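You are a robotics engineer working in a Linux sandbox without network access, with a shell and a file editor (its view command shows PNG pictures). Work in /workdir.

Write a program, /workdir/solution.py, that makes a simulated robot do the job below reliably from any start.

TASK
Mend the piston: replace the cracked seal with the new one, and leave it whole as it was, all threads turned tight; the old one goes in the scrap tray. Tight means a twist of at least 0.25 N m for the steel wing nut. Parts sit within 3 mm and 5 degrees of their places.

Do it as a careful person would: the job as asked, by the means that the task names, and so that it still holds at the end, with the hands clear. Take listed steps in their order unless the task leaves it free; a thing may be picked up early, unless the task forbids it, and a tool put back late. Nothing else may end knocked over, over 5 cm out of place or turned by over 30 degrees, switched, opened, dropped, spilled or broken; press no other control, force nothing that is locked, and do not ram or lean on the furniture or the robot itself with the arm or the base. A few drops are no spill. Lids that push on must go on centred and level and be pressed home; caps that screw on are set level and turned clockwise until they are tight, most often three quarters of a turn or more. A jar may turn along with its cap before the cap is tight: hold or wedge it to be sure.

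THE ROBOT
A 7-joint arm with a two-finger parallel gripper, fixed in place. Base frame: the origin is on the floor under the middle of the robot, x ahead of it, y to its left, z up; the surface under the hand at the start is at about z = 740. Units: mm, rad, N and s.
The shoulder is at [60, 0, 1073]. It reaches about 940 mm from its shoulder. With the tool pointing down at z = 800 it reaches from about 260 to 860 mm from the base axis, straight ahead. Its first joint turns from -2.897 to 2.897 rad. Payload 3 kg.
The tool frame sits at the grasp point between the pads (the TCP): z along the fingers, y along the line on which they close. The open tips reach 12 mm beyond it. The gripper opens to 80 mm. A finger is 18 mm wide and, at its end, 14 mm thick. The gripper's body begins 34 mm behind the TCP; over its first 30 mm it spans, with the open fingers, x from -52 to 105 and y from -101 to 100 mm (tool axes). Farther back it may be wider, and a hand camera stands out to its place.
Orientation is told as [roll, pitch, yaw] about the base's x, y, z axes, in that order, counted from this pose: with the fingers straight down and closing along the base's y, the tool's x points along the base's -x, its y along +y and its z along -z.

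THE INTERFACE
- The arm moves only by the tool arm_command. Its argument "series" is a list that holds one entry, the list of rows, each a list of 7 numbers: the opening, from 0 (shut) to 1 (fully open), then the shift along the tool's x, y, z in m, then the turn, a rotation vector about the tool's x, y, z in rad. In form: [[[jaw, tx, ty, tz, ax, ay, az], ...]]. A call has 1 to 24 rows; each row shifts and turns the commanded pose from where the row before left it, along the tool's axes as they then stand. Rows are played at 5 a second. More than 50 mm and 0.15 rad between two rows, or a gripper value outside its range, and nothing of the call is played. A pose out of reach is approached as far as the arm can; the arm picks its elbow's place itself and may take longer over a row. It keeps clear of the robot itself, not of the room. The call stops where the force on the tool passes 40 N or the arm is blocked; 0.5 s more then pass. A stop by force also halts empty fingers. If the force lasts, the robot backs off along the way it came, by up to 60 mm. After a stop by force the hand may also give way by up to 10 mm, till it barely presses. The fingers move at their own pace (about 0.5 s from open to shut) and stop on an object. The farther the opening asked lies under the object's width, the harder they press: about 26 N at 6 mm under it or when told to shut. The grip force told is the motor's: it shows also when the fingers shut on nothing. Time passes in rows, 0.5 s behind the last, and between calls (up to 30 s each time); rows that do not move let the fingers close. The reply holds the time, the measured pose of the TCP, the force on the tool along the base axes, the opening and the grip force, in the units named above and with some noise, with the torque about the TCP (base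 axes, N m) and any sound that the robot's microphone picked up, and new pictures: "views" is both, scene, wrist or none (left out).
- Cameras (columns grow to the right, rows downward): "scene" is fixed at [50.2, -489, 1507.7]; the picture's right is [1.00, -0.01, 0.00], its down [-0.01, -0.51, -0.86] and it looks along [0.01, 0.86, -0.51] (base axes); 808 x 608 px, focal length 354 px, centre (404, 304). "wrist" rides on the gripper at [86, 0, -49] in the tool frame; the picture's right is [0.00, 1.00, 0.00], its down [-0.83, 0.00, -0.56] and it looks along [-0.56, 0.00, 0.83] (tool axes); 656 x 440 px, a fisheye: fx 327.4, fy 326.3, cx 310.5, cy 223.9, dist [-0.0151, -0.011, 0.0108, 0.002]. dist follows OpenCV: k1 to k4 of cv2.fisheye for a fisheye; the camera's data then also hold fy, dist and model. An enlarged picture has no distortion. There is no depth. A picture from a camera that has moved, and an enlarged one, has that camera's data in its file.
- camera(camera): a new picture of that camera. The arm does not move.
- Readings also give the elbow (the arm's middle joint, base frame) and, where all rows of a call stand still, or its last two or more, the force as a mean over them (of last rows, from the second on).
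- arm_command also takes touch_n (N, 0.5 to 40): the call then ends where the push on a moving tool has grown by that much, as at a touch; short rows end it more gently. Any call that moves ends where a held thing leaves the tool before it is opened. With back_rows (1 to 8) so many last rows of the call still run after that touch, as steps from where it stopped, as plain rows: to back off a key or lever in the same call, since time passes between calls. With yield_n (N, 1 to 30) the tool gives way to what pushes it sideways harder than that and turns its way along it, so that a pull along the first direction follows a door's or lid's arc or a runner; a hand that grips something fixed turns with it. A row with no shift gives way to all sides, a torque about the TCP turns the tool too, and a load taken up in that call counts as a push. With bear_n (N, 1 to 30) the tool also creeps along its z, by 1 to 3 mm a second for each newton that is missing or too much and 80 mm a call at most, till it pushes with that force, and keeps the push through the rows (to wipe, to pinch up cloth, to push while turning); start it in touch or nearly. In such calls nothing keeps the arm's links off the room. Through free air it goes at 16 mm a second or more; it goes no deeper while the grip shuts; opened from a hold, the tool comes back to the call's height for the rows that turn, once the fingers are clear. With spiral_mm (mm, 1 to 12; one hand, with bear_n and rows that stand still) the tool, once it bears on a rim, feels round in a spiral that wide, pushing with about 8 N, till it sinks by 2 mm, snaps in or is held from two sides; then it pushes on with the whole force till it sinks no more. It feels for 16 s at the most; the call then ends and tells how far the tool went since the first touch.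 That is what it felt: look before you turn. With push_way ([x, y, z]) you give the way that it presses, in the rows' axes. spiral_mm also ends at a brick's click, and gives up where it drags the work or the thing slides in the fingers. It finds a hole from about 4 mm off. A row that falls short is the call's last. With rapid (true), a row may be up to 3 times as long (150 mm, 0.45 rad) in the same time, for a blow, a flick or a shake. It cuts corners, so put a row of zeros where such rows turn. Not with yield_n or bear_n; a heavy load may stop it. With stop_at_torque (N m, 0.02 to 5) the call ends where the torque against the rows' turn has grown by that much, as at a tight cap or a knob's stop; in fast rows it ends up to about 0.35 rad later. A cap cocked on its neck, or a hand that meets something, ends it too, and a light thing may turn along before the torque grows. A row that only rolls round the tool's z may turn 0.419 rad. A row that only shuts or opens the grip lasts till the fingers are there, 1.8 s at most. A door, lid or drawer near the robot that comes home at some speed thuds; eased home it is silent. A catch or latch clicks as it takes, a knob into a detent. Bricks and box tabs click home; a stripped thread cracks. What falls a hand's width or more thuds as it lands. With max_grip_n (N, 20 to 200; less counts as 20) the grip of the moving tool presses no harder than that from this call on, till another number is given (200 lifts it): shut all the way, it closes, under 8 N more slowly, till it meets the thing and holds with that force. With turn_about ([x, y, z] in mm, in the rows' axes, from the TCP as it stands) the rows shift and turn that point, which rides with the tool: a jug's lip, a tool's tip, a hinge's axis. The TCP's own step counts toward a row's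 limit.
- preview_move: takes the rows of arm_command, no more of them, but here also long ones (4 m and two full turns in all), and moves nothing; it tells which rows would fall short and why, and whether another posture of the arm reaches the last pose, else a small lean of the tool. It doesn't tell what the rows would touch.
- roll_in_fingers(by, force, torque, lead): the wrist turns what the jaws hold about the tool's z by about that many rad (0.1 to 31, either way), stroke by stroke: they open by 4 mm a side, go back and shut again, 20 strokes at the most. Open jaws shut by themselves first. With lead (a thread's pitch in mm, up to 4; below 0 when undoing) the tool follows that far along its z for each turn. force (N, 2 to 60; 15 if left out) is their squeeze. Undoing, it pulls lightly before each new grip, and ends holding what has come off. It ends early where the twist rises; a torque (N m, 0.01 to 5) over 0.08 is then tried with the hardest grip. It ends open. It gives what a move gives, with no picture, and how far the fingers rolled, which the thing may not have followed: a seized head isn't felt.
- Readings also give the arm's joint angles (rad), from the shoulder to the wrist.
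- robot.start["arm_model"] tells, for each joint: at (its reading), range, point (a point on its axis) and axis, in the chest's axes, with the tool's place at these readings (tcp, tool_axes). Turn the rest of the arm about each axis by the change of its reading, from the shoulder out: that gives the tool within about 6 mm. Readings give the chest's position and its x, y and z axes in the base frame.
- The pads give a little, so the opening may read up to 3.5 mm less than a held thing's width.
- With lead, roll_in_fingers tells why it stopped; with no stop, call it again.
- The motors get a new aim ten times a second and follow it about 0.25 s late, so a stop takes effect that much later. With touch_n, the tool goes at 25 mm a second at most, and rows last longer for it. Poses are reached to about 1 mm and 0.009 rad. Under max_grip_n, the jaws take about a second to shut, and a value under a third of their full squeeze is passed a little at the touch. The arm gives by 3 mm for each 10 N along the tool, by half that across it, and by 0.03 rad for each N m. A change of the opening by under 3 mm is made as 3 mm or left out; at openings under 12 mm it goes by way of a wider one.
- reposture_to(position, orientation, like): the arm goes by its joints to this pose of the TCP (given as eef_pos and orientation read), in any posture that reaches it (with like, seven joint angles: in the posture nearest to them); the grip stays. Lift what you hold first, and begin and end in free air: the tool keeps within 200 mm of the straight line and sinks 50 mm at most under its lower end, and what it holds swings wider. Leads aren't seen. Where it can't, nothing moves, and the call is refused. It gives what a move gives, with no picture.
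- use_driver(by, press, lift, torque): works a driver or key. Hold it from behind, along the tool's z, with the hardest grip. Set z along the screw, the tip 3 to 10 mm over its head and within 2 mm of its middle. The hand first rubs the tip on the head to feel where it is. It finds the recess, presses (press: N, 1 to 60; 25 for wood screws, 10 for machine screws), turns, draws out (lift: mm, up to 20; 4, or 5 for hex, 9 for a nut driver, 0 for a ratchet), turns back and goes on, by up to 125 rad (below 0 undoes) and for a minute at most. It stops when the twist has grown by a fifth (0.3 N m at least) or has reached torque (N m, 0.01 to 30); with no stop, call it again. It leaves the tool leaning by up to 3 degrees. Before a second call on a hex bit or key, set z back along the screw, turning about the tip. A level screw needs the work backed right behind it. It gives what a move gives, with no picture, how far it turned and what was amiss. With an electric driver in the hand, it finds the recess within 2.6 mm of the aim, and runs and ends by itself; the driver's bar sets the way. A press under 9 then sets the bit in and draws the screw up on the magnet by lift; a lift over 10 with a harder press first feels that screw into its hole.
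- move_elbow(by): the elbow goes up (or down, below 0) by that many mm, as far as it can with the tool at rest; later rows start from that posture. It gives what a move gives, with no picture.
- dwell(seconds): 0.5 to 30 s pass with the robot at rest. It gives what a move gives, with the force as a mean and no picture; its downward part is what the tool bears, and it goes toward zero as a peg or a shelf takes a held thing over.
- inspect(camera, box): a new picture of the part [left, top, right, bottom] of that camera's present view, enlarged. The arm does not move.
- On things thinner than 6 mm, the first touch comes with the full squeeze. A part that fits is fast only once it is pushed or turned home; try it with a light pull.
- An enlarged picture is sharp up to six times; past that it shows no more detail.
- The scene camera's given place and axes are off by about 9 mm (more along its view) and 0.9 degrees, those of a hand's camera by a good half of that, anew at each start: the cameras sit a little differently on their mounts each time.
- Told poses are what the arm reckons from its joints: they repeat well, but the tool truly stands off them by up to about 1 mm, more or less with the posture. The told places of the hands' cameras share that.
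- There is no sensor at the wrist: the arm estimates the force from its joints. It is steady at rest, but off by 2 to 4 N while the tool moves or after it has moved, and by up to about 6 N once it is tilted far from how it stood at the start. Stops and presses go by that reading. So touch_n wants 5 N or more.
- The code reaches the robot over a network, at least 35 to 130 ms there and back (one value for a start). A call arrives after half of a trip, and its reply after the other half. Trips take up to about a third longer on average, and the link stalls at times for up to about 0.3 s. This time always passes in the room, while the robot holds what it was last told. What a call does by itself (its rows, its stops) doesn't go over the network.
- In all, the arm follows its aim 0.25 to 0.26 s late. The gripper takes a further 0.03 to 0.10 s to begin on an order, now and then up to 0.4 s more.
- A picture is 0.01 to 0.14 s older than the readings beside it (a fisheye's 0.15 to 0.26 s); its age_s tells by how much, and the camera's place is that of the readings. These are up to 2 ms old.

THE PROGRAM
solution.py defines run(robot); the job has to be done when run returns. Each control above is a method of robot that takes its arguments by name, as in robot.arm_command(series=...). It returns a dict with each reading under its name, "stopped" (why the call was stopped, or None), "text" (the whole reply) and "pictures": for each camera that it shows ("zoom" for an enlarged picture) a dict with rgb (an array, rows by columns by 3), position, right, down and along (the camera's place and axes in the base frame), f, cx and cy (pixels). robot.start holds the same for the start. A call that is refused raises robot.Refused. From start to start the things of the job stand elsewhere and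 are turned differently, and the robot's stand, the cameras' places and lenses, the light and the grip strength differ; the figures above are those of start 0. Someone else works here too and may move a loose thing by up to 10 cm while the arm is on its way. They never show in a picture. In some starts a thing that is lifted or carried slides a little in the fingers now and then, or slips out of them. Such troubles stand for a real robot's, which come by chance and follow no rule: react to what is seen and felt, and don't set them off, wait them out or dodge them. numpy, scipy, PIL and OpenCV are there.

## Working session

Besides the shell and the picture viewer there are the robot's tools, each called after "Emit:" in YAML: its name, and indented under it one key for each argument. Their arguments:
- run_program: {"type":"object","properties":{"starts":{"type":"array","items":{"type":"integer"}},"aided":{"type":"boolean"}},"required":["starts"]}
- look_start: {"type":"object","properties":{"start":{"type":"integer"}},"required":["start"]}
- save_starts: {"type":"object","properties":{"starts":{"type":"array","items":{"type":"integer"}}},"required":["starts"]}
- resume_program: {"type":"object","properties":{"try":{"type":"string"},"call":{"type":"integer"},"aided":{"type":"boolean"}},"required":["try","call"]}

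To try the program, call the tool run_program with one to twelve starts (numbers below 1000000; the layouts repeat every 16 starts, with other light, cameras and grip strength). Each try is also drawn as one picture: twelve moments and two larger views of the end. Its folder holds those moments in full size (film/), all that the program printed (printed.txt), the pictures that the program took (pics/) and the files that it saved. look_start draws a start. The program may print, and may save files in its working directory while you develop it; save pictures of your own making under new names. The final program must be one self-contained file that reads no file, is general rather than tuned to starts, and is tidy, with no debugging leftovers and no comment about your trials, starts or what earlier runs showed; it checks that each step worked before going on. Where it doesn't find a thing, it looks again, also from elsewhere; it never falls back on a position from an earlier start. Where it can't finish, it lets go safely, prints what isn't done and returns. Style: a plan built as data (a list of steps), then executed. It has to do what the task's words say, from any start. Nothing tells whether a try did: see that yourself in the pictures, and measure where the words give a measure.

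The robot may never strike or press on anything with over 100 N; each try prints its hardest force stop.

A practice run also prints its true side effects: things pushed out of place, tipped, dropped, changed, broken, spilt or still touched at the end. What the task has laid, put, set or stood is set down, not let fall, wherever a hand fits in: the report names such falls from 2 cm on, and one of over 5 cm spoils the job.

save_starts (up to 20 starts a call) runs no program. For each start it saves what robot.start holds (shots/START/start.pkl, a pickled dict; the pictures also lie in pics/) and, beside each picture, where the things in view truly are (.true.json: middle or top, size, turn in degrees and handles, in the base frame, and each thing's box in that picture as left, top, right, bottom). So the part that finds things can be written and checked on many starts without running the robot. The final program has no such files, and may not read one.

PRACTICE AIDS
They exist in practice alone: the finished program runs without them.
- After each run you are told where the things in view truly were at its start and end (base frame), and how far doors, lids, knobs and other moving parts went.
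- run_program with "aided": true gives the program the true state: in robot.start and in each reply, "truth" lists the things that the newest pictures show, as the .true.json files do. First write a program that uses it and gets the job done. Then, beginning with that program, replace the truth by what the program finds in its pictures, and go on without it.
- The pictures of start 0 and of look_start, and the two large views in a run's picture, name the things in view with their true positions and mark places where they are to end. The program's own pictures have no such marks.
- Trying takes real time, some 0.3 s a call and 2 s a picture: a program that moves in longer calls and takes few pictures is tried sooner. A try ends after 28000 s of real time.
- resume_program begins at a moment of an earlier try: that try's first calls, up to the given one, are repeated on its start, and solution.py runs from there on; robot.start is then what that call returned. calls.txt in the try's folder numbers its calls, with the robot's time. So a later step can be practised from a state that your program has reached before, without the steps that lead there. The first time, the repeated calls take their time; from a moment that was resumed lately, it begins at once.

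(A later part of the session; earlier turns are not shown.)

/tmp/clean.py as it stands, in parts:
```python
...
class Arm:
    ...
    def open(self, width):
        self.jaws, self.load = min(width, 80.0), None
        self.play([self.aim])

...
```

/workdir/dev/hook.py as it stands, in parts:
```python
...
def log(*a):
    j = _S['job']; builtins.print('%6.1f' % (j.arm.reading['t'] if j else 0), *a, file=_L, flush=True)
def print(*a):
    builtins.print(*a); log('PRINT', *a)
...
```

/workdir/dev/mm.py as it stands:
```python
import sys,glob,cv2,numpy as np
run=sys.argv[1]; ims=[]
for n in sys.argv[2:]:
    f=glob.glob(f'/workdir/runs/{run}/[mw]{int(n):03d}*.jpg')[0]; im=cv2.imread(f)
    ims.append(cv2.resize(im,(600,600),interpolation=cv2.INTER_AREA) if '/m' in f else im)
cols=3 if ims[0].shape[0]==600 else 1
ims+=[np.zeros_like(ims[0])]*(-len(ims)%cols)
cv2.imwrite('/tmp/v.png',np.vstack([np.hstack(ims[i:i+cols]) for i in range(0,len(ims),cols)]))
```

Emit:
run_program:
  starts: [13,15,11,10,3,5]
  aided: true

```text
start 13: the program ran to its end; ended at 604 s after 438 calls; force stops 0; side effects: none; picture: runs/017_start13/film.png
truly, at the start (base frame, mm): backing plate middle [780.0, -200.0, 813.0], turned -90.0 degrees; new seal middle [849.0, -250.0, 749.0], turned -27.0 degrees; brass follower middle [780.0, -200.0, 835.0], turned -90.0 degrees; steel wing nut middle [780.0, -200.0, 864.0], turned -90.0 degrees; cracked seal middle [780.0, -200.0, 825.0], turned -90.0 degrees; scrap tray top [790.0, 50.0, 744.0], turned -90.0 degrees
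truly, at the end (base frame, mm): backing plate middle [780.0, -200.0, 813.0], turned -90.0 degrees; new seal middle [780.0, -200.0, 825.0], turned 166.0 degrees; brass follower middle [779.0, -200.0, 835.0], turned -83.0 degrees; steel wing nut middle [780.0, -200.0, 864.0], turned -105.0 degrees; cracked seal middle [791.0, 48.0, 753.0], turned -41.0 degrees; scrap tray top [790.0, 50.0, 744.0], turned -90.0 degrees; scrap tray middle [790.0, 50.0, 754.0], turned -90.0 degrees
The piston has its new seal, and the cracked one is in the scrap tray.

start 15: the program ran to its end; ended at 573 s after 421 calls; force stops 0; side effects: none; picture: runs/017_start15/film.png
truly, at the start (base frame, mm): backing plate middle [693.0, 339.0, 813.0], turned -45.0 degrees; new seal middle [836.0, 238.0, 749.0], turned -74.0 degrees; brass follower middle [693.0, 339.0, 835.0], turned -45.0 degrees; steel wing nut middle [693.0, 339.0, 864.0], turned -45.0 degrees; cracked seal middle [693.0, 339.0, 825.0], turned -45.0 degrees; scrap tray top [523.0, 523.0, 744.0], turned -45.0 degrees
truly, at the end (base frame, mm): backing plate middle [693.0, 340.0, 813.0], turned -45.0 degrees; new seal middle [693.0, 339.0, 825.0], turned -78.0 degrees; brass follower middle [692.0, 339.0, 835.0], turned -40.0 degrees; steel wing nut middle [693.0, 339.0, 864.0], turned -55.0 degrees; cracked seal middle [524.0, 523.0, 753.0], turned 5.0 degrees; scrap tray top [523.0, 523.0, 744.0], turned -45.0 degrees; scrap tray middle [523.0, 523.0, 754.0], turned -45.0 degrees
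Trouble: the follower is no longer where it was.
The piston has its new seal, and the cracked one is in the scrap tray.

start 11: the program ran to its end; ended at 706 s after 494 calls; force stops 0; side effects: none; picture: runs/017_start11/film.png
truly, at the start (base frame, mm): backing plate middle [680.0, -100.0, 813.0], turned -90.0 degrees; new seal middle [491.0, -164.0, 749.0], turned 74.0 degrees; brass follower middle [680.0, -100.0, 835.0], turned -90.0 degrees; steel wing nut middle [680.0, -100.0, 864.0], turned -90.0 degrees; cracked seal middle [680.0, -100.0, 825.0], turned -90.0 degrees; scrap tray top [690.0, 150.0, 744.0], turned -90.0 degrees
truly, at the end (base frame, mm): backing plate middle [680.0, -99.0, 813.0], turned -90.0 degrees; new seal middle [680.0, -101.0, 825.0], turned 86.0 degrees; brass follower middle [680.0, -100.0, 835.0], turned -76.0 degrees; steel wing nut middle [680.0, -100.0, 864.0], turned 75.0 degrees; cracked seal middle [689.0, 151.0, 753.0], turned -47.0 degrees; scrap tray top [690.0, 150.0, 744.0], turned -90.0 degrees
Trouble: the follower slipped out of the fingers.
Trouble: the cracked seal did not come down where it should.
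Trouble: the wing nut slipped out of the fingers.
The piston has its new seal, and the cracked one is in the scrap tray.

start 10: the program ran to its end; ended at 773 s after 557 calls; force stops 0; side effects: none; picture: runs/017_start10/film.png
truly, at the start (base frame, mm): backing plate middle [658.0, 304.0, 813.0], turned -45.0 degrees; new seal middle [597.0, 223.0, 749.0], turned 56.0 degrees; brass follower middle [658.0, 304.0, 835.0], turned -45.0 degrees; steel wing nut middle [658.0, 304.0, 864.0], turned -45.0 degrees; cracked seal middle [658.0, 304.0, 825.0], turned -45.0 degrees; scrap tray top [488.0, 488.0, 744.0], turned -45.0 degrees
truly, at the end (base frame, mm): backing plate middle [658.0, 304.0, 813.0], turned -45.0 degrees; new seal middle [658.0, 304.0, 825.0], turned 60.0 degrees; brass follower middle [657.0, 304.0, 835.0], turned -41.0 degrees; steel wing nut middle [672.0, 22.0, 750.0], turned 33.0 degrees
Trouble: the wing nut slipped out of the fingers.
Trouble: the wing nut is nowhere to be seen.
Trouble: the wing nut is nowhere to be seen.
Trouble: the wing nut is nowhere to be seen.
Trouble: the wing nut is nowhere to be seen.
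Trouble: the wing nut is nowhere to be seen.
Not done: put the wing nut back; turn the wing nut tight; check the piston; check the scrap tray; stand clear.

start 3: the program ran to its end; ended at 546 s after 402 calls; force stops 0; side effects: none; picture: runs/017_start3/film.png
truly, at the start (base frame, mm): backing plate middle [693.0, 339.0, 813.0], turned -45.0 degrees; new seal middle [567.0, 188.0, 749.0], turned -68.0 degrees; brass follower middle [693.0, 339.0, 835.0], turned -45.0 degrees; steel wing nut middle [693.0, 339.0, 864.0], turned -45.0 degrees; cracked seal middle [693.0, 339.0, 825.0], turned -45.0 degrees; scrap tray top [523.0, 523.0, 744.0], turned -45.0 degrees; scrap tray middle [523.0, 523.0, 754.0], turned -45.0 degrees
truly, at the end (base frame, mm): backing plate middle [693.0, 340.0, 813.0], turned -45.0 degrees; new seal middle [693.0, 340.0, 825.0], turned -60.0 degrees; brass follower middle [693.0, 340.0, 835.0], turned -40.0 degrees; steel wing nut middle [693.0, 339.0, 864.0], turned -49.0 degrees; cracked seal middle [523.0, 524.0, 753.0], turned 5.0 degrees; scrap tray top [523.0, 523.0, 744.0], turned -45.0 degrees; scrap tray middle [523.0, 523.0, 754.0], turned -45.0 degrees
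Trouble: the follower is no longer where it was.
The piston has its new seal, and the cracked one is in the scrap tray.

start 5: the program ran to its end; ended at 571 s after 428 calls; force stops 0; side effects: none; picture: runs/017_start5/film.png
truly, at the start (base frame, mm): backing plate middle [587.0, 375.0, 813.0], turned -45.0 degrees; new seal middle [548.0, 178.0, 749.0], turned -125.0 degrees; brass follower middle [587.0, 375.0, 835.0], turned -45.0 degrees; steel wing nut middle [587.0, 375.0, 864.0], turned -45.0 degrees; cracked seal middle [587.0, 375.0, 825.0], turned -45.0 degrees; scrap tray top [417.0, 559.0, 744.0], turned -45.0 degrees
truly, at the end (base frame, mm): backing plate middle [587.0, 375.0, 813.0], turned -45.0 degrees; new seal middle [587.0, 375.0, 825.0], turned -110.0 degrees; brass follower middle [587.0, 375.0, 835.0], turned -44.0 degrees; steel wing nut middle [587.0, 375.0, 864.0], turned -59.0 degrees; cracked seal middle [417.0, 559.0, 753.0], turned -67.0 degrees; scrap tray top [417.0, 559.0, 744.0], turned -45.0 degrees
The piston has its new seal, and the cracked one is in the scrap tray.
```

```bash
cd /workdir; grep -B14 -A22 -m1 "slipped" runs/017_start10/log.txt | cut -c1-190; echo; grep -B12 -A30 -m1 "did not come down" runs/017_start11/log.txt | cut -c1-190; for r in 13 15 11 3 5; do grep "twist" runs/017_start$r/log.txt | awk '{printf "%s ", $3}'; echo; done
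```

```text
 326.8       #240 6  [667.8, 64.7, 920.5] [0.004, -0.002, 0.103] F [0.2, 0.2, 0.5] Tz -0.08 o 46.1 
 329.6   match 051_nut [668.16  64.32 739.05] yaw 6.2 tilt 0.0 share 0.65 moved [-0.04  0.27  0.01] cpu 0.9
 329.6   roomiest [668.16  64.32 753.05] [ 0.11  0.   -0.    0.  ] room 22.0
 329.6       #243 1  [668.0, 64.7, 920.3] [0.0, -0.002, 0.103] F [-0.3, -0.4, 0.4] Tz -0.1 o 42.8 
 332.1       #244 5  [668.8, 64.8, 796.0] [0.0, -0.002, 0.105] F [0.1, -0.7, 1.2] Tz 0.0 o 42.8 
 334.7   match 052_nut [668.13  64.36 739.22] yaw 5.8 tilt 0.0 share 0.82 moved [-0.03  0.04  0.17] cpu 0.3
 334.7 grasp wing nut  
 334.7       #247 1  [668.4, 64.7, 796.0] [0.0, -0.002, 0.105] F [0.1, -1.1, 1.1] Tz -0.01 o 42.8 
 335.9       #248 3  [668.4, 64.6, 786.1] [0.0, -0.002, 0.105] F [0.7, -0.3, 1.7] Tz 0.09 o 42.8 
 337.1       #249 9 {'touch_n': 8} [667.8, 64.5, 752.8] [0.0, -0.002, 0.114] F [0.2, 0.5, 2.1] Tz 0.06 o 42.8 
 339.4       TRUE steel wing nut [668.0, 65.0, 754.0] 6.0 0
 339.4       #250 2  [667.7, 64.5, 752.7] [0.0, -0.002, 0.114] F [-0.2, 0.5, 2.0] Tz 0.05 o 21.2 
 340.7       TRUE steel wing nut [674.0, 21.0, 750.0] 30.0 98
 340.7       #251 7  [667.5, 64.7, 918.7] [0.0, -0.002, 0.112] F [-0.7, -0.3, 0.6] Tz -0.11 o 0.0 ['heard: thud', 'stopped in row 7: the held thing left the tool; the commanded pose is now t
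 342.8 PRINT Trouble: the wing nut slipped out of the fingers.
 342.8 recover 
 342.8       TRUE steel wing nut [672.0, 22.0, 750.0] 33.0 90
 342.8       #252 1  [667.6, 64.9, 918.8] [0.0, -0.002, 0.112] F [-0.7, -0.4, 0.4] Tz -0.1 o 24.8 
 344.1 seated wing nut
 344.1 put_on wing nut
 344.1 pick_up wing nut
 344.1   roomiest [667.5   64.7  919.04] [ 0.11  0.   -0.    0.  ] room 22.0
 344.1       #253 1  [667.6, 64.9, 918.8] [0.0, -0.002, 0.103] F [-0.5, -0.6, 0.7] Tz -0.11 o 24.8 
 346.0   match 053_nut [664.36  27.59 738.18] yaw 58.9 tilt 0.0 share 0.17 moved [ -3.14 -37.11  -0.87] cpu 1.0
 346.0   roomiest [667.5   64.7  919.04] [ 1.01  0.   -0.    0.  ] room 22.0
 346.0       #256 7  [667.6, 65.1, 918.9] [0.0, 0.002, 1.007] F [-1.0, 1.0, 0.7] Tz 0.01 o 24.8 
 350.1   match 054_nut [669.28  26.31 736.73] yaw 82.5 tilt 0.0 share 0.17 moved [  1.78 -38.39  -2.32] cpu 1.0
 350.1   wide 55 [667.7  65.1 918.9]
 350.1   spots dull [[539.0, 395.0], [670.0, 22.0]]
 350.1   roomiest [670.16  21.83 919.04] [ 0.04  0.   -0.    0.  ] room 22.0
 350.1       #260 7  [670.6, 22.2, 918.7] [0.004, -0.002, 0.038] F [0.4, 0.7, 0.6] Tz 0.02 o 24.8 
 354.6   match 056_nut [667.02   7.16 736.76] yaw 124.6 tilt 0.0 share 0.21 moved [ -3.14 -14.68  -2.28] cpu 1.1
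 354.6   roomiest [670.16  21.83 919.04] [ 0.94  0.   -0.    0.  ] room 22.0
 354.6       #263 7  [670.1, 21.9, 918.7] [0.003, 0.002, 0.941] F [-1.0, -0.6, 1.2] Tz -0.03 o 24.8 
 358.8   match 057_nut [667.19  25.96 739.26] yaw 168.7 tilt 0.0 share 0.14 moved [-2.97  4.13  0.22] cpu 1.2
 358.8   roomiest [538.79 394.55 919.04] [ 0.69  0.   -0.    0.  ] room 22.0
 358.8       #266 10  [538.3, 394.6, 918.8] [-0.002, 0.0, 0.688] F [0.3, 0.5, 1.6] Tz 0.01 o 24.8 

 280.2       TRUE cracked seal [690.0, 150.0, 909.0] -46.0 0
 280.2       #192 2  [689.9, 149.9, 918.7] [-0.004, -0.002, 0.492] F [-0.4, 0.3, -0.5] Tz -0.12 o 54.5 
 281.9       TRUE cracked seal [690.0, 150.0, 793.0] -46.0 0
 281.9       #193 5  [690.2, 150.0, 802.8] [-0.004, -0.004, 0.492] F [0.4, -0.3, 0.2] Tz 0.16 o 54.5 
 283.6       TRUE cracked seal [690.0, 150.0, 792.0] -45.0 0
 284.7   match 041_cup [-0.07 -0.06 19.43] yaw 79.6 tilt 179.9 share 0.83 moved [10.91  0.03  3.62] cpu 0.5
 284.7   check_grip [-0.07 -0.06 19.43] axis [   -0.06    -1.7  -1000.  ]
 284.7       TRUE cracked seal [690.0, 150.0, 793.0] -45.0 0
 284.7   match 042_tray [690.25 149.07 739.93] yaw 90.0 tilt 0.0 share 0.75 moved [ 0.54 -0.33  0.41] cpu 0.2
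 284.7 set_down 
 284.7       TRUE cracked seal [690.0, 150.0, 754.0] -46.0 0
 284.7       #197 12 {'touch_n': 6.0} [690.3, 149.9, 769.3] [-0.004, -0.002, 0.499] F [0.8, -1.5, 1.9] Tz 0.18 o 54.4 ['stopped in row 11: the force on the tool changed by as much as was ask
 288.4 PRINT Trouble: the cracked seal did not come down where it should.
 288.4 recover 
 288.4       TRUE cracked seal [690.0, 150.0, 903.0] -46.0 0
 288.4       #198 7  [690.0, 149.9, 919.0] [-0.002, 0.0, 0.501] F [-0.6, -0.2, -0.3] Tz -0.21 o 54.4 
 290.5       TRUE cracked seal [651.0, 142.0, 924.0] -115.0 0
 290.5       #199 9  [650.9, 141.9, 939.9] [-0.002, 0.001, -0.698] F [0.1, -0.2, -0.7] Tz -0.21 o 54.4 
 294.0   match 043_cup [ 0.07 -0.06 25.11] yaw 80.4 tilt 179.8 share 0.70 moved [11.1  -0.    9.11] cpu 0.6
 294.0   check_grip [ 0.07 -0.06 25.11] axis [  -3.59   -0.9  -999.99]
 294.0   roomiest [690.25 149.07 919.99] [ 0.23  0.   -0.    0.  ] room 22.0
 294.0       TRUE cracked seal [690.0, 150.0, 903.0] -62.0 0
 294.0       #202 7  [690.4, 149.5, 918.6] [-0.002, -0.004, 0.228] F [-1.9, -0.9, 2.4] Tz 0.0 o 54.4 
 296.9       TRUE cracked seal [689.0, 150.0, 903.0] -61.0 0
 298.1   match 044_tray [689.77 149.7  739.46] yaw 90.1 tilt 0.0 share 0.90 moved [-0.49  0.63 -0.53] cpu 0.5
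 298.1 bring_over 
 298.1   roomiest [689.71 149.77 768.57] [ 0.5  0.  -0.   0. ] room 10.3
 298.1       TRUE cracked seal [689.0, 151.0, 903.0] -46.0 0
 298.1       #205 2  [689.1, 151.2, 918.9] [-0.003, 0.002, 0.496] F [-0.1, -0.6, 0.2] Tz -0.04 o 54.4 
 299.9       TRUE cracked seal [689.0, 150.0, 792.0] -47.0 0
 299.9       #206 5  [689.4, 150.3, 807.5] [-0.003, 0.002, 0.494] F [-0.4, -0.5, 0.3] Tz 0.17 o 54.4 
 302.8   match 045_cup [-0.02 -0.06 25.17] yaw 78.8 tilt 179.8 share 0.83 moved [14.1   0.    4.41] cpu 0.7
 302.8   check_grip [-0.02 -0.06 25.17] axis [  -2.45   -2.15 -999.99]
 302.8   match 046_tray [690.36 149.31 739.93] yaw 90.0 tilt 0.0 share 0.77 moved [ 0.59 -0.39  0.47] cpu 0.2
 302.8 set_down 
 302.8       TRUE cracked seal [690.0, 151.0, 754.0] -47.0 0
 302.8       #210 12 {'touch_n': 6.0} [689.6, 150.7, 769.0] [-0.003, 0.002, 0.494] F [-1.3, 1.2, 1.3] Tz 0.23 o 54.4 ['stopped in row 12: the force on the tool changed by as much as was aske
 307.1       TRUE cracked seal [689.0, 151.0, 753.0] -47.0 0
 307.1       #211 1  [689.6, 150.7, 768.9] [-0.003, 0.002, 0.494] F [-1.1, 1.2, 0.4] Tz 0.16 o 64.3 
 308.1       #212 4  [688.6, 150.0, 813.7] [-0.003, 0.002, 0.494] F [0.3, -1.0, 0.6] Tz -0.01 o 64.3 
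 310.7   match 047_cup [689.19 150.65 744.04] yaw 129.8 tilt 0.0 share 0.86 moved [-0.45  0.09  0.11] cpu 0.5
 310.7 === STEP fit new seal
 310.7 seated new seal
0.37 0.45 0.58 0.58 0.65 
0.41 0.55 0.63 
0.08 0.19 0.35 0.55 0.56 0.78 
0.33 0.31 0.24 0.37 0.58 
0.25 0.26 0.32 0.44 0.56 0.60 
```

```bash
cd /workdir; cat > dev/slips.py <<'E'
import re,glob,sys
for f in sorted(glob.glob('/workdir/runs/0*/log.txt')):
    if len(sys.argv)>1 and f.split('/')[-2]<sys.argv[1]: continue
    L=open(f).read().split('\n')
    for i,l in enumerate(L):
        m=re.search(r'PRINT Trouble: the (.*) slipped',l)
        if not m: continue
        name=m.group(1)
        call=next((x for x in L[i::-1] if re.search(r' #\d+ ',x)),'')
        pos=re.search(r'\[([-\d., ]+)\]',call).group(1)
        tr=[x.split(name)[1] for x in L[max(0,i-4):i+8] if 'TRUE' in x and name in x]
        print(f.split('/')[-2],l.split()[0],name,'tcp',pos,'thud' if 'thud' in call else '',tr[-1:] )
E
python3 dev/slips.py; python3 dev/mm.py 017_start10 53 54 56 57
```

```text
011_start11 283.0 new seal tcp 668.6, -105.3, 924.0 thud [' [612.0, -129.0, 749.0] 115.0 0']
011_start2 381.6 cracked seal tcp 315.2, 424.7, 878.4  [' [286.0, 432.0, 749.0] 18.0 0']
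011_start2 401.2 cracked seal tcp 286.7, 432.3, 835.9  [' [287.0, 432.0, 749.0] 16.0 0']
011_start2 420.7 cracked seal tcp 287.0, 432.2, 870.4  [' [290.0, 426.0, 749.0] 8.0 0']
012_start11 213.9 follower tcp 681.1, -100.9, 920.3  [' [679.0, -100.0, 835.0] -85.0 0']
012_start11 403.5 wing nut tcp 674.1, -157.4, 920.3 thud [' [666.0, -196.0, 754.0] 141.0 0']
012_start2 339.6 follower tcp 702.2, -32.5, 841.1  [' [701.0, -32.0, 755.0] -70.0 0']
013_start0 153.7 wing nut tcp 620.2, 481.5, 919.1  [' [622.0, 481.0, 872.0] 137.0 0']
013_start0 182.9 wing nut tcp 552.5, 301.6, 934.9 thud [' [564.0, 319.0, 754.0] -129.0 0']
013_start1 214.0 follower tcp 622.9, 410.8, 868.0  [' [623.0, 410.0, 835.0] -11.0 0']
013_start6 256.2 cracked seal tcp 584.1, 401.6, 920.3 thud [' [613.0, 356.0, 749.0] -50.0 0']
013_start6 392.8 follower tcp 468.4, 185.0, 841.1  [' [471.0, 185.0, 755.0] 116.0 0']
014_start10 176.4 wing nut tcp 647.5, 80.4, 937.9 thud [' [652.0, 106.0, 754.0] 28.0 0']
014_start10 234.2 follower tcp 398.9, 213.2, 940.0 thud [' [405.0, 216.0, 755.0] 1.0 0']
014_start10 493.7 follower tcp 416.4, 291.9, 850.7  [' [416.0, 290.0, 755.0] 16.0 0']
014_start11 184.3 wing nut tcp 679.2, -99.7, 919.4  [' [680.0, -100.0, 873.0] 88.0 0']
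014_start4 236.3 follower tcp 533.1, 218.7, 940.0 thud [' [540.0, 220.0, 755.0] -28.0 0']
014_start4 368.3 follower tcp 555.6, 227.5, 920.7 thud [' [549.0, 253.0, 755.0] -43.0 0']
017_start10 342.8 wing nut tcp 667.5, 64.7, 918.7 thud [' [672.0, 22.0, 750.0] 33.0 90']
017_start11 223.3 follower tcp 508.1, 54.5, 938.9 thud [' [538.0, 54.0, 755.0] -68.0 0']
017_start11 415.4 wing nut tcp 676.3, -137.7, 920.8 thud [' [669.0, -176.0, 754.0] -71.0 0']
```

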